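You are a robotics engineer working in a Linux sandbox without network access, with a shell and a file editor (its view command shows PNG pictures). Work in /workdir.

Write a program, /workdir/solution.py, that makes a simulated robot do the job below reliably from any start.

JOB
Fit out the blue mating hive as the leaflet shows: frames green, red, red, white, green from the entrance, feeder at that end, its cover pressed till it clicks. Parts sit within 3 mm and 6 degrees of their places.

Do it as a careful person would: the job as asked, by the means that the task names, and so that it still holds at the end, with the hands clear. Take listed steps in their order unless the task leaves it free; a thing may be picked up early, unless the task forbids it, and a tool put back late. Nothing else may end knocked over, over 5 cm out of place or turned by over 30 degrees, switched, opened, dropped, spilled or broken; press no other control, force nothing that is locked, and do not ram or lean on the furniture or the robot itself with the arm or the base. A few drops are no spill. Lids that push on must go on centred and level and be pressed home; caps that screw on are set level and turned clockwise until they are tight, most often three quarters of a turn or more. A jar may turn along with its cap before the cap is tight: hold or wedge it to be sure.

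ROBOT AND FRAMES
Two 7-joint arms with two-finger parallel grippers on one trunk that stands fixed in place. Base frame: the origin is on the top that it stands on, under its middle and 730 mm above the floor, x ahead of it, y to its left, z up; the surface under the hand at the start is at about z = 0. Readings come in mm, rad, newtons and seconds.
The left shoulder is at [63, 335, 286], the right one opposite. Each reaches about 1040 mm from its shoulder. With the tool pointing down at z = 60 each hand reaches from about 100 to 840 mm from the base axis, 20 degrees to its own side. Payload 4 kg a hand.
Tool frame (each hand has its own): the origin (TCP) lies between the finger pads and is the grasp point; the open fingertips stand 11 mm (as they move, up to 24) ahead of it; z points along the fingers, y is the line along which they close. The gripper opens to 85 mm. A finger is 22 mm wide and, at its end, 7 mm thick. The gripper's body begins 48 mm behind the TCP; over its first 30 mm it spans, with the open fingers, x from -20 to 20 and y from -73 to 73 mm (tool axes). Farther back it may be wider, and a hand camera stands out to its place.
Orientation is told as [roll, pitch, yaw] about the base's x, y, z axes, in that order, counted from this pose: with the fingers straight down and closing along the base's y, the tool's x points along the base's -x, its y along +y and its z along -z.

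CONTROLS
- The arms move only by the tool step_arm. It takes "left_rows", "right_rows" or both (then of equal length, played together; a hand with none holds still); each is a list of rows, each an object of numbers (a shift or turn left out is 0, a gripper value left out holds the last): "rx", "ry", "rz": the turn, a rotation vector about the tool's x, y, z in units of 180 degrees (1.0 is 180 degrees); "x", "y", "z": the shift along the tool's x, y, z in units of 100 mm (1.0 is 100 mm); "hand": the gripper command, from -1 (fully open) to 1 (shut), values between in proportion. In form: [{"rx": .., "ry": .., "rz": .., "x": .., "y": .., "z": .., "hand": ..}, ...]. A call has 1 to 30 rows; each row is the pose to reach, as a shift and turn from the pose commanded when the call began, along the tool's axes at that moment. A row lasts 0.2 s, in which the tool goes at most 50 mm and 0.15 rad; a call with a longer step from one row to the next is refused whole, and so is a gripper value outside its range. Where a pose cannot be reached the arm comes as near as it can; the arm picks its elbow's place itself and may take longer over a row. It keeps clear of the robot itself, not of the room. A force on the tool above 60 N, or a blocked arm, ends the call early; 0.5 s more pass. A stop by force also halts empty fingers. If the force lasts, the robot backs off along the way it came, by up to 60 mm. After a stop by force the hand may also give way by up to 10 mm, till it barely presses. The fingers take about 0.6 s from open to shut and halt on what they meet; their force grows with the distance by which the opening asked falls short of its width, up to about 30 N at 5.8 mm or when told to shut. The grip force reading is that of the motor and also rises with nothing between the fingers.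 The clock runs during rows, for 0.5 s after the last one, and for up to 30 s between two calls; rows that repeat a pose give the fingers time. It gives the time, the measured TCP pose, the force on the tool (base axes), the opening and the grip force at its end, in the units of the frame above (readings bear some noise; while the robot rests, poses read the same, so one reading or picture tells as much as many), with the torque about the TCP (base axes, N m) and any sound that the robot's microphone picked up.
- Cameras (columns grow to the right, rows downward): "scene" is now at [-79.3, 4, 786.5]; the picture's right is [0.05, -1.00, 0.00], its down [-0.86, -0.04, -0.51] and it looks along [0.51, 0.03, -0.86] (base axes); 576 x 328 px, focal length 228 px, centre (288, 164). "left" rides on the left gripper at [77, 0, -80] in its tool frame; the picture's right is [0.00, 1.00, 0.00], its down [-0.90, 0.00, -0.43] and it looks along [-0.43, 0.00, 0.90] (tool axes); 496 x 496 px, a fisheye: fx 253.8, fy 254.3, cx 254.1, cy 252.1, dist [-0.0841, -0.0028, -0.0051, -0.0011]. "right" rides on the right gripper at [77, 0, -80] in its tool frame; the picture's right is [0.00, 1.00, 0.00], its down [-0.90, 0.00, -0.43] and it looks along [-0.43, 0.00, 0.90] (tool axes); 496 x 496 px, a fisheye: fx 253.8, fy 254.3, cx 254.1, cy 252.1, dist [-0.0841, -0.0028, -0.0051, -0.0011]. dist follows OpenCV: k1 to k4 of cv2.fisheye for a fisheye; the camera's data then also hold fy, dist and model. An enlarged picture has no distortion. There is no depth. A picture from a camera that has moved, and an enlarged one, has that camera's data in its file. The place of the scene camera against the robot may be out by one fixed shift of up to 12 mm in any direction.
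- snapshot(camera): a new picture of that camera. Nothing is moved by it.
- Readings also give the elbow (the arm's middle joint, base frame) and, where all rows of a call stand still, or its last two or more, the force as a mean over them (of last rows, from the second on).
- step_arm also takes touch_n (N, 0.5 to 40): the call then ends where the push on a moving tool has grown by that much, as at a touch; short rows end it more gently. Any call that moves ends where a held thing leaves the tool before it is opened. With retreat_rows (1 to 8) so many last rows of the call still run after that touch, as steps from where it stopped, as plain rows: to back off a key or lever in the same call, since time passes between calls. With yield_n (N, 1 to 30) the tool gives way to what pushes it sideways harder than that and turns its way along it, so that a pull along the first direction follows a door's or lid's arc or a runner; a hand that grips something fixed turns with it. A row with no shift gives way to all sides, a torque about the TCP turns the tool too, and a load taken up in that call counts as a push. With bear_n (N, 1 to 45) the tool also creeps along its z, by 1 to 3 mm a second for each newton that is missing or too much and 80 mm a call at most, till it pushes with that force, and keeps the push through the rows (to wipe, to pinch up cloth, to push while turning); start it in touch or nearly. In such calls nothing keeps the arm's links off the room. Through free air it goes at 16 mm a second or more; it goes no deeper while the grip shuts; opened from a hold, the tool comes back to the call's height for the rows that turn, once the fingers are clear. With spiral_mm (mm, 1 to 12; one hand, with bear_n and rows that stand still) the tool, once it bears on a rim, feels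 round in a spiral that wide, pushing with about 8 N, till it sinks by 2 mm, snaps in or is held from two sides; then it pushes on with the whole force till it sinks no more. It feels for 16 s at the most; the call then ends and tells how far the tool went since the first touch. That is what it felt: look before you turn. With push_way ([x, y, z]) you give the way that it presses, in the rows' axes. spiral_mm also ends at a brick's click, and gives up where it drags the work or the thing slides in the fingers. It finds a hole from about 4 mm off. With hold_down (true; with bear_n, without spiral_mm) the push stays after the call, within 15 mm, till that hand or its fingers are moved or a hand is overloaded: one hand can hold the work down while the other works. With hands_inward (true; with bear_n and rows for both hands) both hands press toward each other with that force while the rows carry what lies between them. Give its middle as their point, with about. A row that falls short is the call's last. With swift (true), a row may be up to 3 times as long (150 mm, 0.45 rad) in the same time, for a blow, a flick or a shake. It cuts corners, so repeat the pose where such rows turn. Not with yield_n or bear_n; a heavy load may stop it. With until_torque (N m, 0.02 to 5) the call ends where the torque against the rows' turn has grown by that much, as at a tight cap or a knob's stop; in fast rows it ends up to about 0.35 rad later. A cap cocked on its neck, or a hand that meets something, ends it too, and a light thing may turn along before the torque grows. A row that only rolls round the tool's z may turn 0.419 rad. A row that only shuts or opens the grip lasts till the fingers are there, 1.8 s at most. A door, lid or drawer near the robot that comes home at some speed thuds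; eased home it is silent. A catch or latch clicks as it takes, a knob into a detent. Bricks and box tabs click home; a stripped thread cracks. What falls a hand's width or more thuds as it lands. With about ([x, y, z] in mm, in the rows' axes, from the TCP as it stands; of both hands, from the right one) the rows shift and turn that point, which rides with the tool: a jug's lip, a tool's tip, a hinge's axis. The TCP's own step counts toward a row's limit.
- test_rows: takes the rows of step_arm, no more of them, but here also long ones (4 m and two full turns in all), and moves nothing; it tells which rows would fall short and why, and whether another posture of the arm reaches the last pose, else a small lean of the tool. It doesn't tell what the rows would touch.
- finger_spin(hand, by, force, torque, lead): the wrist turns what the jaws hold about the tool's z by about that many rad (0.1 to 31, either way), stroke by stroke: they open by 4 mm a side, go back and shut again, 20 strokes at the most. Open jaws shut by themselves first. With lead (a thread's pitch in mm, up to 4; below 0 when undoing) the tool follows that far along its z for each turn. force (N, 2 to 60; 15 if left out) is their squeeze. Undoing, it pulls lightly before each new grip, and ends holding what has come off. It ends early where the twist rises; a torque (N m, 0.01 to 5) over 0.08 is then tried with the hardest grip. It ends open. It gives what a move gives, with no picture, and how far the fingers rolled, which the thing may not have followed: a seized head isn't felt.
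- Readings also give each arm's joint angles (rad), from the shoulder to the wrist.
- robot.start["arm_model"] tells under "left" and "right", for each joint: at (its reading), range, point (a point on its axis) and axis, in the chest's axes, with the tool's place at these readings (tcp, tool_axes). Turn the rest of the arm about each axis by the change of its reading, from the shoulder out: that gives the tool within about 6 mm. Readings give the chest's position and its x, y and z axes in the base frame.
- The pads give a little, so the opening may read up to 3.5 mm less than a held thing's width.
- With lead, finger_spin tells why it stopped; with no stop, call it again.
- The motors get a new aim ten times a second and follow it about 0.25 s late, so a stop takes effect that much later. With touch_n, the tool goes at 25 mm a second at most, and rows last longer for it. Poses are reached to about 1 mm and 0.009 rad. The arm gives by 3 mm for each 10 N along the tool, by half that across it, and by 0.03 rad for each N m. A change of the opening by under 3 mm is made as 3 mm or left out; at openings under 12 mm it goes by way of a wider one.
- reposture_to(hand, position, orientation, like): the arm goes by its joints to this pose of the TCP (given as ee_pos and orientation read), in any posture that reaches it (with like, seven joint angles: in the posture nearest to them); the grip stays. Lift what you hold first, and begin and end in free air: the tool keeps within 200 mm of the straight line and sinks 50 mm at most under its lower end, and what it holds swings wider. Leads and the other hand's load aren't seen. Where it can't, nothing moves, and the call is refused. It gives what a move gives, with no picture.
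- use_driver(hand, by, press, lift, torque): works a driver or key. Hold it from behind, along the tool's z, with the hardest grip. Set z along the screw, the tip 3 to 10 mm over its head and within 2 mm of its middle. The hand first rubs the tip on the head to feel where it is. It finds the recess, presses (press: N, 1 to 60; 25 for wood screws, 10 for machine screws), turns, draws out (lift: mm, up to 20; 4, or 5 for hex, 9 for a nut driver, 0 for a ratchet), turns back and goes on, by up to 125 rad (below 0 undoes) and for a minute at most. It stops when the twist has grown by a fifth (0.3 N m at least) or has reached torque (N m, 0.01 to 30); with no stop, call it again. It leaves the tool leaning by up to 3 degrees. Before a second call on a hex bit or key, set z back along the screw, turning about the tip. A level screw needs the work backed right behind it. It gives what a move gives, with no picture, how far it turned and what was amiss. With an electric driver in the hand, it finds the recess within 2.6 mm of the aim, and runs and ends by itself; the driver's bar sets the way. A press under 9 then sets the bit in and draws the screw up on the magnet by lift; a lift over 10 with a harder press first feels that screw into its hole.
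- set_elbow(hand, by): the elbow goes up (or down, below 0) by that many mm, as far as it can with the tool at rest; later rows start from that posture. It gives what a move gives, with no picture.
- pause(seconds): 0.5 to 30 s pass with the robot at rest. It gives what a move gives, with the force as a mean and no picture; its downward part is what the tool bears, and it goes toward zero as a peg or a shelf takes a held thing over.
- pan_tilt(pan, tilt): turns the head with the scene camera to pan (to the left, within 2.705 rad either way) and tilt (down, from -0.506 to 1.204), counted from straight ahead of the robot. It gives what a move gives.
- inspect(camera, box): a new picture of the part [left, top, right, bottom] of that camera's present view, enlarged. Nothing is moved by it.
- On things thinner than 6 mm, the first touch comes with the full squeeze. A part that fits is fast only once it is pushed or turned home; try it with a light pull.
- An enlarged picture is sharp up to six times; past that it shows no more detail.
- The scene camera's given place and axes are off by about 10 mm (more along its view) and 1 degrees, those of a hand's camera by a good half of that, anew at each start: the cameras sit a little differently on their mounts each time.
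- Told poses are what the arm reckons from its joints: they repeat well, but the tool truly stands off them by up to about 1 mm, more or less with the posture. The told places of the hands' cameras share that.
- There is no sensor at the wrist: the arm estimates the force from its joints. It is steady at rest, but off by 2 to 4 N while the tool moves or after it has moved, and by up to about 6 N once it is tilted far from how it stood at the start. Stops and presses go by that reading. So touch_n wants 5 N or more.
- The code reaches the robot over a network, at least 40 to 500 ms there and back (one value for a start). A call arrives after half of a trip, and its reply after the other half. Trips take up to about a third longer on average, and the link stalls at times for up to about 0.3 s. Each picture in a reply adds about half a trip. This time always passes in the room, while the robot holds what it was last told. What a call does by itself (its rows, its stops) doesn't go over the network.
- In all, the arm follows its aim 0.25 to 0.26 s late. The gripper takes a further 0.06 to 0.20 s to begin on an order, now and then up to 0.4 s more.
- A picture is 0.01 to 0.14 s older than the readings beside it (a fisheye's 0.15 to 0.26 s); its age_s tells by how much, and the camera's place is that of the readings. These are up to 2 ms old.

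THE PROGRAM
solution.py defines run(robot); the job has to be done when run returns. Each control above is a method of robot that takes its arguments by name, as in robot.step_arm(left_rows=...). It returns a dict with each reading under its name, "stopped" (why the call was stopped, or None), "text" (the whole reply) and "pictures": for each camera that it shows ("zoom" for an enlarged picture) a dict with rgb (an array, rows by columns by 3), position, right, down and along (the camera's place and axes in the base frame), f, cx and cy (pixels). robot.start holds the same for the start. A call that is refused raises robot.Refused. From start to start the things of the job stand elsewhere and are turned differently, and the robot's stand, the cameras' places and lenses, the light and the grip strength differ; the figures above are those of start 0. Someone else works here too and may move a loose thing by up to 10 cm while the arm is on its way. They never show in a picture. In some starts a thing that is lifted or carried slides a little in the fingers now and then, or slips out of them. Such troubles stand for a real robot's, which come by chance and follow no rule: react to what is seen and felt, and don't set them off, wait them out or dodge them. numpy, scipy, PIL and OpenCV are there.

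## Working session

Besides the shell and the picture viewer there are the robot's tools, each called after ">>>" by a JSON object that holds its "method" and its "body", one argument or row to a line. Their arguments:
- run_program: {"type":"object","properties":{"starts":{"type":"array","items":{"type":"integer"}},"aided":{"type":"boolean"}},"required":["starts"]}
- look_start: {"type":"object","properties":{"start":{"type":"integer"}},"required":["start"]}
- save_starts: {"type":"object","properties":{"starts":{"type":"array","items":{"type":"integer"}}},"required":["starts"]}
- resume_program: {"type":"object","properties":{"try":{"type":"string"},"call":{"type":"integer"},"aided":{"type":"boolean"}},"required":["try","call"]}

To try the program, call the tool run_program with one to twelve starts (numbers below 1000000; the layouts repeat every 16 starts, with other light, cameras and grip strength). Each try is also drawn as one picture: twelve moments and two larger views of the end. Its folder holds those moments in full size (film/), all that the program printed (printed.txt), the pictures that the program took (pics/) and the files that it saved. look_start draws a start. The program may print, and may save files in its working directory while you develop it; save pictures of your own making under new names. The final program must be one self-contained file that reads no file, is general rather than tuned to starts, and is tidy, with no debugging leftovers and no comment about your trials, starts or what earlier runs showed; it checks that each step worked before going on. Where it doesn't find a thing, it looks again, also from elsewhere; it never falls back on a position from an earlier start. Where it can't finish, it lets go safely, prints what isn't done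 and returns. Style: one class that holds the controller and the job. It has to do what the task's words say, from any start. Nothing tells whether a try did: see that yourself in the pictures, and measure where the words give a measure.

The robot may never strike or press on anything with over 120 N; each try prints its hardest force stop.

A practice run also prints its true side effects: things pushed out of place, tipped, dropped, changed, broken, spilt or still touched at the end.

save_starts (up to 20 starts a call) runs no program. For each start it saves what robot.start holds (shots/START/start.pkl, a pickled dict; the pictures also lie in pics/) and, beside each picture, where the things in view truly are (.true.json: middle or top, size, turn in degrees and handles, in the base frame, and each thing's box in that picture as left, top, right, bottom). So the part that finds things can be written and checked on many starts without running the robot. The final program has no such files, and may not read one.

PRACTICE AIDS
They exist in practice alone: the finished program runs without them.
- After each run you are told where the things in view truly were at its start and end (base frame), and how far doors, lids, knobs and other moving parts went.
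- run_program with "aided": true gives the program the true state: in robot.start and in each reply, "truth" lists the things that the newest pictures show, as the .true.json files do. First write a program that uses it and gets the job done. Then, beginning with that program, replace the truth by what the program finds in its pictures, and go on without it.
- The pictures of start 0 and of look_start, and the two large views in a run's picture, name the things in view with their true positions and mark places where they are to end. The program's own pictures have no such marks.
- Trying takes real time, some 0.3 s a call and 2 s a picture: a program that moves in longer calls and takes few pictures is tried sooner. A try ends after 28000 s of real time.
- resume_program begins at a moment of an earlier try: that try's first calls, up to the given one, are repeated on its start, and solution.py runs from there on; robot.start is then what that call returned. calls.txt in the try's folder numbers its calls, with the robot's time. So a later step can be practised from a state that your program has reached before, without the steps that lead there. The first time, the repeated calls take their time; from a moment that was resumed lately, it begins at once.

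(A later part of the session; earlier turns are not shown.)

```bash
cd /workdir && sed -n 1,450p src/c_robot.py
```

```text
# The robot

HANDS = ("left", "right")
DOWN = turn(y=180)
OPEN = 85.0
PINCH_DEPTH = 6.0
HOVER = 42.0
FREE_HEIGHT = 310.0
EYE_HEIGHT = 420.0
BRISK, STEADY, GENTLE, CREEP = 200.0, 110.0, 25.0, 12.0
TOUCH = 7.0
SAG = 12.0
STEEPEST = 50.0
SURE, FOUND, TRACKED = 0.75, 0.68, 0.5
DEPTH_GUESSES = range(-24, 25, 8)
ATTEMPTS = 5


def step_row(step):
    return dict(zip(("x", "y", "z", "rx", "ry", "rz"), map(float, np.r_[step[:3] / 100, step[3:] / 180])))


def view_pose(point, heading, slant, distance):
    """The tool's pose at which its camera looks at a point, slanted from straight down."""
    facing = shift(*point) @ turn(z=heading) @ turn(y=-slant) @ DOWN @ turn(z=90)
    return facing @ shift(z=-distance) @ inverse(MOUNT)


def misfit(kind, pose, goal):
    """How far, seen from above, any edge of a part lies from where it should."""
    points = kind.shape.edges[:, :3]
    return length((apply(pose, points) - apply(goal, points))[:, :2]).max()


def nearest_twin(kind, goal, pose):
    """Of the poses that look the same as the goal, the one nearest to the given pose."""
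    yaw = between(goal, pose)[5]
    if kind.twins != ROUND:
        yaw = min(kind.twins, key=lambda twin: length(between(goal @ turn(z=twin), pose)[3:]))
    return goal @ turn(z=yaw)


def slant(tool):
    """How far the fingers point from straight down."""
    return np.degrees(np.arccos(np.clip(-tool[2, 2], -1, 1)))


def holds_for(kind, grip):
    """All the tool's poses in a part's frame that make a pinch, each with how awkward it is."""
    depth = shift(z=PINCH_DEPTH - finger_lead(grip.width))
    for lean, twin, flip in product(sorted(grip.leans, key=abs), kind.twins, (0, 180)):
        hold = turn(z=twin) @ grip.at @ turn(y=lean) @ turn(z=flip) @ DOWN @ depth
        yield abs(lean) * (grip is kind.pinches[0]), hold


def meetings(first, second, side):
    """Poses of a part in front of the robot at which the first hold comes from that side (1 is the
    left) and the second from the other, both from as high as they can."""
    one, other = -first[:3, 2], -second[:3, 2]
    across = unit(one - other) * side
    upward = unit(one + other + 0.01 * np.cross(across, first[:3, 1]))
    facing = np.eye(4)
    facing[:3, :3] = np.cross(across, upward), across, upward
    for pitch, yaw, ahead in product((0, -25, 25), (0, 20, -20), (430, 520)):
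        yield shift(ahead, 0, FREE_HEIGHT + 30) @ turn(z=yaw) @ turn(y=pitch) @ facing @ shift(*-place(second))


class HiveFitter:
    """Controls the two arms and does the job with them."""

    def __init__(self, robot):
        self.robot = robot
        self.state = dict(robot.start)
        self.aims = {hand: self.tool(hand) for hand in HANDS}
        self.mounts = {camera: Record(pose=np.eye(4) if camera == "scene" else MOUNT, pivot=np.eye(4),
                                      freedom=MOUNT_ERROR) for camera in HANDS + ("scene",)}
        self.overviews = []
        self.hive = None
        self.fitted, self.stock, self.holders, self.missed = [], [], [], []
        self.last_held = None

    # Readings and motion

    def call(self, control, **arguments):
        holding = list(filter(self.is_loaded, HANDS))
        reply = getattr(self.robot, control)(**arguments)
        self.state.update(reply)
        for hand in holding:
            self.last_held = self.tool(hand)
        return reply

    @staticmethod
    def other(hand):
        return HANDS[hand == "left"]

    def opening(self, hand):
        return self.state[hand + "_grip_width"]

    def tool(self, hand):
        pose = shift(*self.state[hand + "_ee_pos"])
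        pose[:3, :3] = Rotation.from_euler("xyz", self.state[hand + "_orientation"]).as_matrix()
        return pose @ DOWN

    def has_dropped(self, hand):
        """Whether the fingers are shut on nothing. Such a hand stays where it is till they are opened."""
        return self.opening(hand) < 2

    def is_loaded(self, hand):
        return self.state[hand + "_grasp_force"] > 5 and not self.has_dropped(hand)

    def holds(self, hand, grip):
        return self.is_loaded(hand) and abs(self.opening(hand) - grip.width) < 4.5

    def move(self, hand, *goals, speed=STEADY, **options):
        """Goes through the goals on straight lines. Tells if it got to the last one."""
        if self.has_dropped(hand):
            return False
        poses = [self.aims[hand]]
        for goal in goals:
            start, way = poses[-1], between(poses[-1], goal)
            count = int(max(length(way[:3]) / (0.2 * speed), length(way[3:]) / 7)) + 1
            poses += [start @ twist(way * (row + 1) / count) for row in range(count)]
        for first in range(1, len(poses), 30):
            start, batch = self.aims[hand], poses[first:first + 30]
            rows = [step_row(between(start, pose)) for pose in batch]
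            stopped = self.call("step_arm", **{hand + "_rows": rows}, **options)["stopped"]
            miss = between(self.tool(hand), batch[-1])
            if stopped or length(miss[:3]) > (8 if "touch_n" in options else 3) or length(miss[3:]) > 3:
                self.aims[hand] = self.tool(hand)
                return False
            self.aims[hand] = batch[-1] @ twist(miss * (0 if "touch_n" in options else -0.3))
        return True

    def feel(self, hand, goal, speed=GENTLE):
        """Goes straight to a pose, or till it touches something. Tells how far it stays from it."""
        left = length(place(goal) - place(self.aims[hand]))
        for _ in range(3):
            self.move(hand, goal, speed=speed, touch_n=TOUCH)
            before, left = left, length(place(goal) - place(self.tool(hand)))
            if left < 12 or before - left < 2:
                break
        return left

    def lower(self, hand, depth, speed=GENTLE):
        return self.feel(hand, shift(z=-depth) @ self.aims[hand], speed)

    def rise(self, hand, height, speed=STEADY, **options):
        return self.move(hand, shift(z=height) @ self.aims[hand], speed=speed, **options)

    def grip(self, hand, opening):
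        if abs(self.opening(hand) - opening) > 1:
            if self.call("step_arm", **{hand + "_rows": [{"hand": 1 - 2 * opening / OPEN}]})["stopped"]:
                self.aims[hand] = self.tool(hand)

    def press(self, hand, force, seconds=0.2, way=-Z, **options):
        """Bears straight down on what lies under the hand, or another way. Tells if something clicked."""
        reply = self.call("step_arm", **{hand + "_rows": [{}] * round(seconds / 0.2)}, bear_n=force,
                          push_way=(way @ self.aims[hand][:3, :3]).tolist(), **options)
        self.aims[hand] = self.tool(hand)
        heard = " ".join(line for line in reply["text"].splitlines() if line.startswith("heard"))
        return "snap" in heard or "click" in heard

    def swing(self, hand, goal, legs):
        """Moves an arm by its joints, in so many legs, to a pose in its natural posture. Tells if it is there."""
        end = self.joints_for(hand, goal)
        if end is None:
            return False
        stops = np.linspace(self.state[hand + "_joint angles"], end, legs + 1)[1:]
        poses = [self.forward(hand, joints)[0] for joints in stops[:-1]] + [goal]
        if min(pose[2, 3] for pose in poses) < min(self.aims[hand][2, 3], goal[2, 3]) - 45:
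            return False
        for pose, joints in zip(poses, stops):
            angles = Rotation.from_matrix((pose @ DOWN)[:3, :3]).as_euler("xyz")
            try:
                stopped = self.has_dropped(hand) or self.call(
                    "reposture_to", hand=hand, position=place(pose).tolist(), orientation=angles.tolist(),
                    like=joints.tolist())["stopped"]
            except self.robot.Refused:
                return False
            self.aims[hand] = self.tool(hand) if stopped else pose
            if stopped:
                return False
        return True

    def travel(self, hand, goal):
        """Takes a hand through free air to a pose, if need be by way of its berth. Tells if it is there."""
        way = between(self.aims[hand], goal)
        if length(way[:3]) < 20 and length(way[3:]) < 5:
            return True
        if self.aims[hand][2, 3] < FREE_HEIGHT - 45:
            self.move(hand, self.stage(hand, self.aims[hand]), speed=BRISK)
        return any(all(self.swing(hand, pose, 1) or self.swing(hand, pose, 6) for pose in route)
                   for route in ([goal], [self.berth(hand), goal]))

    def berth(self, hand):
        """A pose at the robot's side, out of the way."""
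        outward = np.sign(self.shoulder(hand)[1])
        return shift(*self.shoulder(hand) + (330, 60 * outward, 120)) @ turn(z=180) @ DOWN

    def carry_over(self, hand, tool):
        """Takes a hand to the free air over a pose."""
        high = self.stage(hand, tool)
        return self.travel(hand, high) or self.move(hand, high)

    def park(self, hand):
        self.travel(hand, self.berth(hand))

    # Kinematics

    def shoulder(self, hand):
        return np.add(self.state["arm_model"][hand]["point"][1], self.state["chest position"])

    def forward(self, hand, joints):
        """The tool's pose at these joint angles, with a point on each joint's axis and the axes."""
        model = self.state["arm_model"][hand]
        points, axes = np.array(model["point"]), unit(np.array(model["axis"]))
        pose, tool = shift(*self.state["chest position"]), shift(*model["tcp"])
        tool[:3, :3] = np.transpose(model["tool_axes"])
        for joint, rotation in enumerate(Rotation.from_rotvec(axes * (joints - model["at"])[:, None]).as_matrix()):
            link = shift(*points[joint] - rotation @ points[joint])
            link[:3, :3] = rotation
            points[joint], axes[joint] = apply(pose, points[joint]), pose[:3, :3] @ axes[joint]
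            pose = pose @ link
        return pose @ tool, points, axes

    def joints_for(self, hand, goal, start=None):
        """Joint angles with the elbow up that reach a pose with room to spare, or None.
        With start, they are those that the arm comes to from there."""
        joints = start
        if start is None:
            model = self.state["arm_model"][hand]
            azimuth = np.radians(bearing(apply(goal, -310 * Z) - self.shoulder(hand)))
            joints = np.array([azimuth * np.sign(model["axis"][0][2]), 0.5, 0, 1.3, 0, 1.3, 0])
        for _ in range(25):
            tool, points, axes = self.forward(hand, joints)
            spin = Rotation.from_matrix(goal[:3, :3] @ tool[:3, :3].T).as_rotvec()
            error = np.r_[(place(goal) - place(tool)) / 300, spin]
            if length(error) < 0.003:
                break
            slopes = np.hstack([np.cross(axes, place(tool) - points) / 300, axes]).T * (1, 1, 0, 1, 1, 1, 1)
            step = slopes.T @ np.linalg.solve(slopes @ slopes.T + 1e-3 * np.eye(6), error)
            joints = joints + step / max(1, abs(step).max() / 0.5)
        else:
            return None
        if start is None:
            joints = (joints + np.pi) % (2 * np.pi) - np.pi
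        low, high = np.transpose(self.state["arm_model"][hand]["range"])
        return joints if (joints > low + 0.2).all() and (joints < high - 0.15).all() else None

    def hand_for(self, point):
        """The hand of the nearer arm, unless that would have to fold up too tightly."""
        reaches = {hand: length((point - self.shoulder(hand))[:2]) for hand in HANDS}
        return min(HANDS, key=lambda hand: (reaches[hand] < 280, reaches[hand]))

    def first_reachable(self, hand, goals):
        return next((goal for goal in goals if self.joints_for(hand, goal) is not None), None)

    def follow(self, hand, poses, joints=None):
        """The joint angles after the arm has gone through the poses in one sweep, or None."""
        for pose in poses:
            joints = self.joints_for(hand, pose, joints)
            if joints is None:
                break
        return joints

    def stage(self, hand, tool):
        """A pose in free air over one of the tool, nearer to the shoulder if it is out of reach."""
        high = shift(z=max(FREE_HEIGHT - tool[2, 3], 0)) @ tool
        inward = unit((self.shoulder(hand) - place(tool)) * (1, 1, 0))
        nearer = self.first_reachable(hand, (shift(*pull * inward) @ high for pull in (0, 40, 80, 120)))
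        return high if nearer is None else nearer

    # Seeing

    def picture(self, camera, point, radius):
        """An enlarged picture of what lies within a radius of a point."""
        lens, mount = self.robot.start["pictures"][camera], self.mounts[camera]
        eye = camera_pose(lens) if camera == "scene" else self.tool(camera) @ mount.pose
        local = apply(inverse(eye), point)
        size, centre = np.array(lens["rgb"].shape[1::-1]), np.array([lens["cx"], lens["cy"]])
        if camera == "scene":
            aim = centre + lens["f"] * local[:2] / max(local[2], 1)
            half = lens["f"] * radius / length(local) * np.sqrt(size / size[::-1])
            low, high = np.zeros(2), size
        else:
            aim = centre + lens["f"] * unit(local[:2]) * np.arctan2(length(local[:2]), local[2])
            half = lens["f"] * np.clip(np.arctan2(radius, length(local)), 0.17, 0.6)
            low, high = centre - 0.66 * lens["f"], centre + 0.66 * lens["f"]
        aim = np.clip(aim, low + half, high - half)
        box = np.r_[aim - half, aim + half].astype(int).tolist()
        shot = self.robot.inspect(camera=camera, box=box)["pictures"]["zoom"]
        pose = camera_pose(shot)
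        if camera != "scene":
            pose = pose @ inverse(MOUNT)
            pose[:3, 3] = self.state[camera + "_ee_pos"]
        tone = cv2.GaussianBlur(np.sqrt(shot["rgb"].astype(np.float32) + 10), (0, 0), 0.6)
        return Record(rgb=shot["rgb"], tone=tone, grain=max(0.15, 3 * np.median(length(np.diff(tone, axis=0)))),
                      f=shot["f"], centre=np.array([shot["cx"], shot["cy"]]), pose=pose, mount=mount,
                      point=point, radius=radius,
                      grippers=[(grown(gripper_shape(self.opening(hand)), 1.5), self.tool(hand)) for hand in HANDS])

    def survey(self):
        """Takes new pictures of the whole workplace from the head, with the arms out of the way."""
        for hand in HANDS:
            self.park(hand)
        self.overviews = [self.picture("scene", np.array([x, y, 50.0]), 245)
                          for x in (280, 690) for y in (-330, 0, 330)]

    def views(self, hand, point, radius, wishes, height=EYE_HEIGHT):
        """Pictures of a point with a hand's camera, each with a clear view from as near as the arm gets
        to a wished direction: so far round from the shoulder's side, and so far from straight above."""
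        def direction(aside, slant):
            return (turn(z=facing + aside) @ turn(y=slant))[:3, 2]

        facing, around = bearing(self.shoulder(hand) - point), point + 15 * np.array([X, -X, Y, -Y, Z])
        cover = {option: hidden(self.scenery(), around, point + 400 * direction(*option)).mean()
                 for option in product(range(-150, 181, 30), (10, 22, 34, 46))}
        options, pictures = list(cover), []
        self.park(self.other(hand))
        self.grip(hand, OPEN)
        for wish in wishes:
            options.sort(key=lambda option: length(direction(*option) - direction(*wish)) + 0.8 * cover[option])
            for aside, slant in options:
                view = view_pose(point, facing + aside, slant, (height - point[2]) / np.cos(np.radians(slant)))
                if self.joints_for(hand, view) is not None and self.travel(hand, view):
                    pictures.append(self.picture(hand, point, radius))
                    options = [other for other in options
                               if length(direction(*other) - direction(aside, slant)) > 0.25]
                    break
        return pictures

    def floor(self):
        return BOARD_THICKNESS if self.hive is None else self.hive.pose[2, 3]

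    def assembly(self):
        return [] if self.hive is None else [self.hive] + self.fitted

    def scenery(self):
        """All that is known to stand about, but for the part being worked on, as shapes with poses."""
        return solids_of(self.assembly() + self.stock) + self.holders

    def matches(self, picture, kind, levels=(), freedom=UPRIGHT):
        """The places in a picture that look most like a thing standing upright, as bodies, best first."""
        screens, found = [] if self.hive is None else [(HIVE_BULK, self.hive.pose)], []
        for level in (self.floor() + kind.rest, *levels):
            for score, pose in spot(picture, kind.mark, level, screens):
                for flip in (0, 180) if kind.twins == (0,) else (0,):
                    facing = self.hive.pose[:, 0] if kind.twins == ROUND else pose[:, 0]
                    guess = shift(*place(pose)) @ turn(z=bearing(facing) + flip)
                    thing = body(kind, guess @ shift(*np.negative(kind.mark.centre)), freedom, sunk=kind.sunk)
                    for roam in (14, 3):
                        fit([picture], [[thing]], solids_of(self.assembly()), roam=roam)
                    thing.merit = score * (thing.evidence + 60)
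                    found.append(thing)
        return sorted(filter(self.is_plausible, found), key=lambda thing: -thing.merit)

    def is_plausible(self, thing):
        """Whether a body is none of those already known, and doesn't reach down through the table."""
        known = any(other.part is thing.part and length(middle(other) - middle(thing)) < 15
                    for other in self.fitted + self.stock)
        return not known and (thing.part is HIVE or foot_height(thing) > -5)

    def hints(self, kind, expected):
        """Places at which to look for a thing, the likeliest first."""
        if expected is not None:
            yield expected
        for again in (False, True):
            if again:
                self.survey()
            matches = [thing for picture in self.overviews for thing in self.matches(picture, kind)]
            points = []
            for thing in sorted(matches, key=lambda thing: -thing.merit):
                if all(length(middle(thing) - other) > 80 for other in points):
                    points.append(middle(thing))
            yield from points[:4]
        for x, y in ((450, 0), (450, -270), (450, 270), (220, 200), (220, -200), (700, -270), (700, 0), (700, 270)):
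            yield np.array([x, y, self.floor() + kind.mark.centre[2]])

    def sightings(self, kind, expected=None, fallen=False):
        """Looks at one place after another. Yields the pictures and what may be the thing."""
        tried = []
        for point in self.hints(kind, expected):
            if any(length((point - other)[:2]) < 80 for other in tried):
                continue
            tried.append(point)
            hand = self.hand_for(point)
            if fallen:
                pictures = self.views(hand, np.r_[point[:2], 70], 190, ((0, 22), (120, 22), (-120, 22)))
            else:
                pictures = self.views(hand, point, kind.focus / 2 + 110, ((0, 10),))
            if not pictures:
                continue
            hinted = point[2] - kind.mark.centre[2]
            levels = [hinted] if abs(hinted - self.floor() - kind.rest) > 15 else []
            things = self.matches(pictures[0], kind, (0, 24) if kind is HIVE else levels)
            if fallen and len(pictures) > 1:
                poses = attitudes(pictures, kind, point, self.fitted + self.stock, self.scenery(), (0, self.floor()))
                things += [body(kind, pose, TUMBLED) for pose in [thing.pose for thing in things] + poses]
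                for roam, count in ((8, 200), (5, 40), (3, 20)):
                    for thing in things[:count]:
                        fit(pictures, [[thing]], self.scenery(), roam=roam)
                    things = sorted(filter(self.is_plausible, things[:count]), key=lambda thing: -thing.support)
                things.sort(key=lambda thing: -thing.evidence)
            things = [thing for thing in things
                      if thing.support > TRACKED and tint(pictures, thing, self.scenery()) > 0.2]
            if things:
                yield pictures, things

    def find(self, kind, expected, fallen):
        """Finds a part, and makes sure of it from another side. Returns it with the pictures."""
        for fallen in (False, True)[fallen:]:
            for pictures, things in self.sightings(kind, expected, fallen):
                point = middle(things[0])
                wishes = ((60, 34), (180, 34), (-60, 34)) if fallen else ((90, 22),)
                pictures += self.views(self.hand_for(point), point, kind.focus, wishes)
                things = [thing for thing in things if length(middle(thing) - point) < 100]
                for thing in things:
                    fit(pictures, [[thing]], self.scenery(), roam=5)
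                thing = max(filter(self.is_plausible, things), key=lambda thing: thing.evidence, default=None)
                if thing is not None and thing.support > FOUND:
                    if kind.twins == ROUND and abs(thing.pose[2, 2]) < 0.98:
                        thing.pose = thing.pose @ turn(z=bearing(thing.pose[2]))
                    return thing, pictures
        raise RuntimeError(f"the {kind.name} was not found")

    def align(self, pictures, guesses, freedom):
        """Fits the hive and the mounts of the cameras that took the pictures. Each guess is a pose of
        the hive, a shift of the cameras along their views, and a roam. The best one is kept."""
        mounts = [mount for mount in self.mounts.values() if any(mount is picture.mount for picture in pictures)]
        starts, results = [mount.pose for mount in mounts], []
        for pose, depth, roam in guesses:
            hive = body(HIVE, pose, freedom)
            for mount, start in zip(mounts, starts):
                mount.pose = start @ shift(z=depth)
            for share in (1, 0.4, 0.15):
                fit(pictures, [[hive]], roam=share * roam, mounts=mounts)
            results.append((hive, [mount.pose for mount in mounts]))
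        hive, poses = max(results, key=lambda result: result[0].evidence)
        for mount, pose in zip(mounts, poses):
            mount.pose = pose
        return hive

    def calibrate(self):
        """Finds the hive and, from several views of it, how the hands' cameras sit on their mounts."""
        def either_way(pictures, pose):
            return self.align(pictures, [(pose @ turn(z=flip), 0, 6) for flip in (0, 180)], LEVEL)

        for _, (hive, *_) in self.sightings(HIVE):
            hive.pose[2, 3] = BOARD_THICKNESS
```

```bash
cd /workdir && sed -n 450,880p src/c_robot.py
```

```text
            hive.pose[2, 3] = BOARD_THICKNESS
            first, pictures, supports = self.hand_for(middle(hive)), [], []
            for hand in (first, self.other(first)):
                point = apply(hive.pose, 110 * Z)
                own = (self.views(hand, point, HIVE.focus, ((-120, 22), (0, 34), (120, 22)), EYE_HEIGHT - 20)
                       + self.views(hand, point, HIVE.focus, ((60, 10), (-60, 10)), EYE_HEIGHT + 70))
                hive = either_way(own, self.align(own, product([hive.pose], DEPTH_GUESSES, (12, 36)), LEVEL).pose)
                pictures += own
                supports.append(hive.support)
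            if min(supports) > SURE:
                self.hive = body(HIVE, either_way(pictures, hive.pose).pose, STANDING)
                return
            for hand in HANDS:
                self.mounts[hand].pose = MOUNT
        raise RuntimeError("the hive was not found")

    def take_stock(self):
        """Calibrates the head's camera on the hive, and notes the parts that it sees clearly."""
        for hand in HANDS:
            self.park(hand)
        picture = self.picture("scene", apply(self.hive.pose, 70 * Z), 220)
        if self.align([picture], product([self.hive.pose], DEPTH_GUESSES, (12, 36)), SEATED).support < SURE:
            picture.mount.pose = np.eye(4)
            return
        for kind, _, _ in STEPS:
            matches = [thing for picture in self.overviews for thing in self.matches(picture, kind, (), STANDING)]
            thing = max(matches, key=lambda thing: thing.merit, default=None)
            if thing is not None and thing.support > FOUND:
                self.stock.append(thing)
                self.holders.append((kind.holder, thing.pose))

    def refind_hive(self, pictures):
        """Looks for the hive afresh in pictures that don't show it where it was."""
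        best = body(HIVE, self.hive.pose, STANDING)
        for x, y, yaw in product(range(-100, 101, 50), range(-100, 101, 50), (0, 12, -12)):
            guess = body(HIVE, self.hive.pose @ shift(x, y) @ turn(z=yaw), STANDING)
            fit(pictures, [[guess]], roam=36)
            best = max(best, guess, key=lambda thing: thing.support)
        if best.support > TRACKED:
            self.hive.pose = best.pose

    def watch(self, hand, thing, focus):
        """Measures a part that is held or set down against the hive, with both hands' cameras."""
        point = (middle(thing) + focus) / 2
        radius = thing.part.focus + length(point - focus) / 2
        pictures = [self.picture(camera, point, radius) for camera in (hand, self.other(hand))]
        hive, expected = self.hive.pose, thing.pose
        fit(pictures, [self.assembly(), [thing]], roam=6)
        if self.hive.support < TRACKED:
            self.hive.pose = hive
            self.refind_hive(pictures)
            thing.pose = expected
            fit(pictures, [self.assembly(), [thing]], roam=6)
        best = thing.support, thing.pose
        for lean in (0, 7, -7, 15, -15, 25, -25):
            if best[0] < SURE:
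                thing.pose = expected @ thing.pivot @ turn(y=lean) @ inverse(thing.pivot)
                fit(pictures, [[thing]], solids_of(self.assembly()), roam=18)
                if thing.support > best[0] + 0.1:
                    best = thing.support, thing.pose
        thing.pose = best[1]
        fit(pictures, [self.assembly(), [thing]], roam=0)
        return thing.support > TRACKED and self.hive.support > TRACKED

    # Planning. A hold is the tool's pose in the frame of a part.

    def summit(self):
        """The height at which a part's foot passes over the hive and all that is on it."""
        return 25 + max(apply(world(thing), thing.part.shape.edges[:, :3])[:, 2].max() for thing in self.assembly())

    def grasps(self, hand, thing, grip):
        """The holds by which a hand can come at a part as it lies, with the arm's joints. The easy
        ones come first, the tight ones later, and those that have missed before last."""
        points = skin(grown(hand_shape(grip.width + 2 * grip.room), -2), 4.5)
        obstacles = self.scenery() + solids_of([thing])
        floor = min(self.floor(), foot_height(thing)) + 0.5
        options = []
        for cost, hold in holds_for(thing.part, grip):
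            tool = thing.pose @ hold
            if slant(tool) > STEEPEST:
                continue
            swept = np.vstack([apply(tool @ shift(z=-back), points) for back in (0, HOVER)])
            if swept[:, 2].min() > floor and not inside(obstacles, swept).any():
                cost += slant(tool) + 60 * inside(obstacles, swept, 3.5).any()
                cost += 100 * sum(length(between(tool, missed)) < 12 for missed in self.missed)
                options.append((round(cost), hold))
        for _, hold in sorted(options, key=lambda option: option[0]):
            hover = thing.pose @ hold @ shift(z=-HOVER)
            joints = self.follow(hand, (self.stage(hand, hover), hover, thing.pose @ hold))
            if joints is not None:
                yield hold, joints

    def seatings(self, kind, hold, goal, pose):
        """The twins of a goal, nearest to a pose first, at which the hand has room."""
        points = apply(hold, skin(hand_shape(kind.pinches[0].width)))
        for seated in sorted((goal @ turn(z=twin) for twin in kind.twins),
                             key=lambda seated: length(between(pose, seated)[3:])):
            if not inside(solids_of(self.assembly()), apply(shift(z=kind.short) @ seated, points)).any():
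                yield seated

    def low_way(self, thing, hold, seated, back):
        """The lowest level way for a part over what lies between it and its seat: its two ends.
        It rises to the first end with so many mm toward the seat."""
        kind = thing.part
        points = np.vstack([skin(kind.shape, 8), apply(hold, skin(hand_shape(kind.pinches[0].width), 15))])
        obstacles = self.scenery() + [(HIVE_BULK, self.hive.pose)]
        toward = unit((place(seated) - place(thing.pose)) * (1, 1, 0))
        for height in np.arange(seated[2, 3] + kind.near + 12, FREE_HEIGHT, 10):
            up = shift(*back * toward + Z * max(height - thing.pose[2, 3], 30)) @ thing.pose
            over = shift(z=height - seated[2, 3]) @ seated @ shift(y=kind.standoff)
            if not any(inside(obstacles, apply(shift(z=-SAG) @ blend(up, over, share), points), 4).any()
                       for share in np.linspace(1, 0, 25)):
                break
        return up, over

    def plan_carry(self, hand, thing, goal):
        """A way for one hand to take a part to its goal, or None."""
        grip = thing.part.pinches[0]
        for hold, joints in self.grasps(hand, thing, grip):
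            for seated in self.seatings(thing.part, hold, goal, thing.pose):
                if self.joints_for(hand, seated @ hold) is None:
                    continue
                for back in (0, 45, 90):
                    up, over = self.low_way(thing, hold, seated, back)
                    way = [up, blend(up, over, 1 / 3), blend(up, over, 2 / 3), over, seated]
                    if self.follow(hand, [pose @ hold for pose in way], joints) is not None:
                        return Record(hand=hand, grip=grip, hold=hold, up=up, over=over, relay=None)
        return None

    def deliveries(self, hand, kind, goal):
        """The ways in which a hand that has a part by its usual pinch can bring it down on its goal."""
        for _, hold in holds_for(kind, kind.pinches[0]):
            for seated in self.seatings(kind, hold, goal, goal):
                over = shift(z=self.summit() - seated[2, 3]) @ seated @ shift(y=kind.standoff)
                if self.follow(hand, (self.stage(hand, over @ hold), over @ hold, seated @ hold)) is not None:
                    yield Record(hand=hand, grip=kind.pinches[0], hold=hold, over=over)
                    break

    def plan_relay(self, kind, giver, options):
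        """A chain of hand-overs that starts at the giver and has one link out of each list of options.
        Returns the first link, which tells where the hands can meet and what follows, or None."""
        first, form = giver.hold, skin(kind.shape, 3)
        openings = giver.grip.width, giver.grip.width + giver.grip.room
        giving = apply(first, np.vstack([skin(hand_shape(opening), 3) for opening in openings]))
        for taker in (option for option in options[0] if option.hand != giver.hand):
            second, shut = taker.hold, hand_shape(taker.grip.width)
            wide = hand_shape(taker.grip.width + 2 * taker.grip.room)
            coming = [(wide, second @ shift(z=-back)) for back in (0, HOVER / 2, HOVER)]
            if inside(coming, form, 1).any() or inside([(shut, second)] + coming, giving, 1).any():
                continue
            places = [pose for pose in meetings(first, second, np.sign(self.shoulder(giver.hand)[1]))
                      if self.follow(giver.hand, (pose @ first, pose @ first @ shift(z=-100))) is not None
                      and self.follow(taker.hand, (pose @ second @ shift(z=-150), pose @ second)) is not None]
            if len(places) > 1:
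                relay = self.plan_relay(kind, taker, options[1:]) if options[1:] else None
                if relay or not options[1:]:
                    return Record(**vars(taker), meetings=places, relay=relay)
        return None

    def plan(self, thing, goal):
        """How to bring a part to its goal: with one hand or, if it has fallen over, from hand to hand."""
        kind, nearer = thing.part, self.hand_for(middle(thing))
        hands = nearer, self.other(nearer)
        for plan in filter(None, (self.plan_carry(hand, thing, goal) for hand in hands)):
            return plan
        up = shift(z=HOVER + max(thing.sunk, 30)) @ thing.pose
        picks = [Record(hand=hand, grip=grip, hold=hold, up=up) for hand, grip in product(hands, kind.pinches)
                 for hold, _ in self.grasps(hand, thing, grip)]
        passes = [Record(hand=hand, grip=grip, hold=hold) for hand, grip in product(hands, kind.pinches[1:])
                  for _, hold in holds_for(kind, grip)]
        ends = [end for hand in hands for end in self.deliveries(hand, kind, goal)]
        for options, pick in product(([ends], [passes, ends]), picks):
            pick.relay = self.plan_relay(kind, pick, options)
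            if pick.relay:
                return pick
        raise RuntimeError(f"the {kind.name} lies where no hand can take it")

    # The job

    def post(self, hand):
        """Sends an idle hand to where it watches the hive from its own side."""
        side = np.sign((self.shoulder(hand) - self.shoulder(self.other(hand))) @ self.hive.pose[:3, 0])
        target, front = apply(self.hive.pose, (0, 20, 130)), bearing(self.hive.pose[:, 1])
        for angle in (125, 110, 90, 70, 50):
            view = view_pose(target, front + side * angle, 52, 370)
            if self.joints_for(hand, view) is not None and self.travel(hand, view):
                break
        self.grip(hand, OPEN)

    def take(self, thing, plan, pictures, screens):
        """Comes at a part along the fingers, looks again from near, and grips it. Tells if it has it."""
        hand, grip, hold, kind, seen = plan.hand, plan.grip, plan.hold, thing.part, thing.pose
        self.grip(hand, grip.width + 2 * grip.room)
        if self.feel(hand, thing.pose @ hold @ shift(z=-HOVER)) > 4.5:
            self.missed.append(thing.pose @ hold)
            return False
        close = self.picture(hand, middle(thing), 0.7 * kind.focus)
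        fit(pictures + [close], [[thing]], screens, roam=5)
        now = body(kind, thing.pose, UNMOVED, sunk=thing.sunk)
        fit([close], [[now]], screens, roam=5)
        if now.support < TRACKED or length(middle(now) - middle(thing)) > 6:
            thing.pose = seen
            return False
        self.move(hand, thing.pose @ hold @ shift(z=-24))
        if self.feel(hand, thing.pose @ hold) < 4.5:
            self.grip(hand, 0)
        if self.holds(hand, grip):
            thing.grip = inverse(self.tool(hand)) @ thing.pose
            return True
        self.missed.append(thing.pose @ hold)
        self.grip(hand, grip.width + 2 * grip.room)
        self.move(hand, thing.pose @ hold @ shift(z=-HOVER))
        return False

    def lift(self, hand, goal):
        """Takes a part that was just gripped up to a goal, at first by touch. One that sticks is drawn
        out with a slow, bounded pull. Tells if the hand is free to go on."""
        clear = min(self.aims[hand][2, 3] + HOVER, goal[2, 3])
        for pull in (0, 20, 30, 40):
            if pull:
                self.press(hand, pull, 3.0, way=Z)
            self.rise(hand, max(clear - self.aims[hand][2, 3], 0), GENTLE, touch_n=TOUCH)
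            if not self.state["stopped"]:
                self.move(hand, goal)
            if not (self.state["stopped"] and self.is_loaded(hand)):
                return True
        return False

    def hand_over(self, thing, plan):
        """Passes a part from the hand that picked it up to the other. Tells if that has it."""
        giver, relay = plan.hand, plan.relay
        thing.freedom, thing.sunk = telling_freedom(thing.part, TUMBLED), -1
        for meeting in islice(cycle(relay.meetings), ATTEMPTS):
            self.park(relay.hand)
            if not (self.holds(giver, plan.grip) and self.travel(giver, meeting @ plan.hold)):
                continue
            thing.pose = self.tool(giver) @ thing.grip
            if not self.travel(relay.hand, thing.pose @ relay.hold @ shift(z=-150)):
                continue
            pictures = [self.picture(hand, middle(thing), thing.part.focus) for hand in HANDS]
            for roam in (12, 4):
                fit(pictures, [[thing]], roam=roam)
            if thing.support < TRACKED:
                continue
            thing.grip = inverse(self.tool(giver)) @ thing.pose
            if self.take(thing, relay, pictures, ()):
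                self.grip(giver, plan.grip.width + plan.grip.room)
                self.move(giver, self.aims[giver] @ shift(z=-100), speed=STEADY / 2)
                self.park(giver)
                return True
            self.move(relay.hand, thing.pose @ relay.hold @ shift(z=-150))
        self.park(relay.hand)
        return False

    def measure_grip(self, hand, thing, goal):
        """Looks how a part sits in the hand, and where the hive is. Tells if both were seen."""
        kind, tool = thing.part, self.tool(hand)
        thing.pose, thing.sunk = tool @ thing.grip, -1
        thing.pivot = inverse(thing.grip) @ shift(z=finger_lead(kind.pinches[0].width) - PINCH_DEPTH)
        thing.freedom = (6, 0.7, 6, min(kind.sway, 0.5), kind.sway, 0.5)
        seen = self.holds(hand, kind.pinches[0]) and self.watch(hand, thing, apply(goal, kind.mark.centre))
        if seen:
            thing.grip = inverse(tool) @ thing.pose
        return seen

    def aim_for(self, hand, thing, goal):
        """The tool's pose that brings a held part to a goal."""
        return nearest_twin(thing.part, goal, self.tool(hand) @ thing.grip) @ inverse(thing.grip)

    def line_up(self, hand, thing, taker, offset, play):
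        """Brings a held part to a pose in its taker's frame, by sight. Tells if it is there."""
        for _ in range(4):
            if not self.measure_grip(hand, thing, world(taker) @ offset):
                return False
            aim = self.aim_for(hand, thing, world(taker) @ offset)
            correction = misfit(thing.part, self.aims[hand] @ thing.grip, aim @ thing.grip)
            self.rise(hand, max(place(aim @ thing.grip)[2] - place(thing.pose)[2] - 3, 0))
            self.move(hand, aim, speed=2 * GENTLE)
            if correction < play:
                return True
        return False

    def insert(self, hand, thing, taker, seat, over):
        """Lowers a held part from a pose over its seat into it. Tells if it is there and may be let go."""
        kind = thing.part
        clear = shift(0, kind.standoff, over[2, 3] - (world(taker) @ seat)[2, 3]) @ seat
        near = shift(z=kind.near) @ seat

        def height(above=seat):
            return (inverse(world(taker) @ above) @ self.tool(hand) @ thing.grip)[2, 3]

        def aim(offset):
            return self.aim_for(hand, thing, world(taker) @ offset)

        def home():
            return -5 < height() < kind.short and self.holds(hand, kind.pinches[0])

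        lined_up = False
        self.move(hand, over @ inverse(thing.grip))
        for _ in range(ATTEMPTS):
            if not self.holds(hand, kind.pinches[0]):
                return False
            if lined_up:
                self.rise(hand, -height(near), 2 * GENTLE)
            else:
                self.rise(hand, max(-height(clear), 0))
                self.move(hand, aim(clear))
                self.post(self.other(hand))
                if not self.line_up(hand, thing, taker, clear, 4.0):
                    continue
                if self.lower(hand, height(near) - kind.standoff) > 3:
                    continue
                self.move(hand, aim(shift(z=kind.standoff) @ near), aim(near), speed=2 * GENTLE)
            lined_up = self.line_up(hand, thing, taker, near, 1.0)
            if not lined_up:
                continue
            self.lower(hand, height() + 5, CREEP)
            if not home() and self.measure_grip(hand, thing, world(taker) @ seat) and height() >= kind.short:
                self.press(hand, 10, spiral_mm=3)
                self.measure_grip(hand, thing, world(taker) @ seat)
            if home():
                return True
        return False

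    def close_cover(self, hand):
        """Presses the cover that the hand holds on the feeder till it clicks."""
        clicked = any(self.press(hand, force, 3.0) for force in (30, 45, 45))
        self.press(hand, 4, 2.0)
        return clicked

    def let_go(self, hand, grip):
        self.move(hand, self.tool(hand))
        self.grip(hand, grip.width + grip.room)
        self.rise(hand, 25, STEADY / 2)
        self.rise(hand, 45)

    def put_back(self, hand, thing, grip, tool):
        """Sets a held part down again, with the tool about where it was when the part was picked up."""
        depth = HOVER + thing.part.sunk + 10
        above = shift(z=depth) @ tool
        self.carry_over(hand, above)
        if self.feel(hand, above) < 4.5:
            self.lower(hand, depth + 3)
        thing.pose = self.tool(hand) @ thing.grip
        self.let_go(hand, grip)

    def confirm(self, hand, thing, taker, seat):
        """Looks whether a part that was let go sits in its seat, and if so counts it to the hive."""
        kind = thing.part
        goal = inverse(self.hive.pose) @ nearest_twin(kind, world(taker) @ seat, thing.pose)
        sway = min(kind.sway, 1.0)
        rider = body(kind, goal, (4, 4, 6, sway, sway, 4), self.hive)
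        self.grip(hand, OPEN)
        if not self.watch(hand, rider, middle(rider)):
            return False
        goal = nearest_twin(kind, inverse(self.hive.pose) @ world(taker) @ seat, rider.pose)
        half = shift(z=kind.mark.centre[2] / 2)
        error = between(goal @ half, rider.pose @ half)
        if length(error[:3]) > 2.8 or length(error[3:]) > 5:
            return False
        error = between(goal @ rider.pivot, rider.pose @ rider.pivot)
        rider.pose, rider.freedom = goal @ shift(*error[:2]) @ turn(z=error[5]), SEATED
        self.fitted.append(rider)
        return True

    def bring(self, thing, plan, taker, seat):
        """Brings a part that was just gripped into its seat. Tells if it sits there. If it doesn't,
        the part has been put back or has fallen, and its pose tells about where."""
        kind, origin, holder = thing.part, thing.pose, plan
        try:
            if not self.lift(plan.hand, plan.up @ inverse(thing.grip)):
                self.let_go(plan.hand, plan.grip)
                return False
            while holder.relay and self.hand_over(thing, holder):
                holder = holder.relay
            hand, grip = holder.hand, holder.grip
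            if plan.relay and not holder.relay:
                self.carry_over(hand, holder.over @ holder.hold)
            if not holder.relay and self.insert(hand, thing, taker, seat, holder.over):
                clicked = kind is not COVER or self.close_cover(hand)
                thing.pose = self.tool(hand) @ thing.grip
                self.let_go(hand, grip)
                return clicked and self.confirm(hand, thing, taker, seat)
            thing.pose = self.last_held @ thing.grip
            return False
        finally:
            if self.has_dropped(holder.hand):
                self.let_go(holder.hand, holder.grip)
            elif self.is_loaded(holder.hand):
                hold = inverse(thing.grip) if holder is plan else plan.hold
                self.put_back(holder.hand, thing, holder.grip, origin @ hold)

    def fit_part(self, kind, taker, seat):
        """Does one step of the leaflet."""
        stored = next((thing for thing in self.stock if thing.part is kind), None)
        self.stock = [thing for thing in self.stock if thing is not stored]
        expected, fallen = stored and middle(stored), False
        for _ in range(ATTEMPTS):
            thing, pictures = self.find(kind, expected, fallen)
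            if not fallen and thing.sunk > 0:
                self.holders.append((kind.holder, thing.pose))
            plan = self.plan(thing, world(taker) @ seat)
            self.park(self.other(plan.hand))
            if not self.travel(plan.hand, self.stage(plan.hand, thing.pose @ plan.hold @ shift(z=-HOVER))):
                self.missed.append(thing.pose @ plan.hold)
            elif self.take(thing, plan, pictures, self.scenery()):
                if self.bring(thing, plan, taker, seat):
                    return
                fallen = True
            expected = middle(thing)
        raise RuntimeError(f"the {kind.name} would not go into its place")

    def work(self):
        try:
            for hand in HANDS:
                self.rise(hand, max(EYE_HEIGHT - self.aims[hand][2, 3], 0), BRISK)
            self.survey()
            self.calibrate()
            self.take_stock()
            for kind, taker, seat in STEPS:
                self.fit_part(kind, next(thing for thing in self.assembly() if thing.part is taker), seat)
            print("The hive is fitted out.")
        except (RuntimeError, self.robot.Refused) as trouble:
            missing = ", ".join(kind.name for kind, _, _ in STEPS[len(self.fitted):])
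            print(f"Stopped, as {trouble}. Not fitted: {missing}.")
        for hand in HANDS:
            self.park(hand)


def run(robot):
    HiveFitter(robot).work()
```

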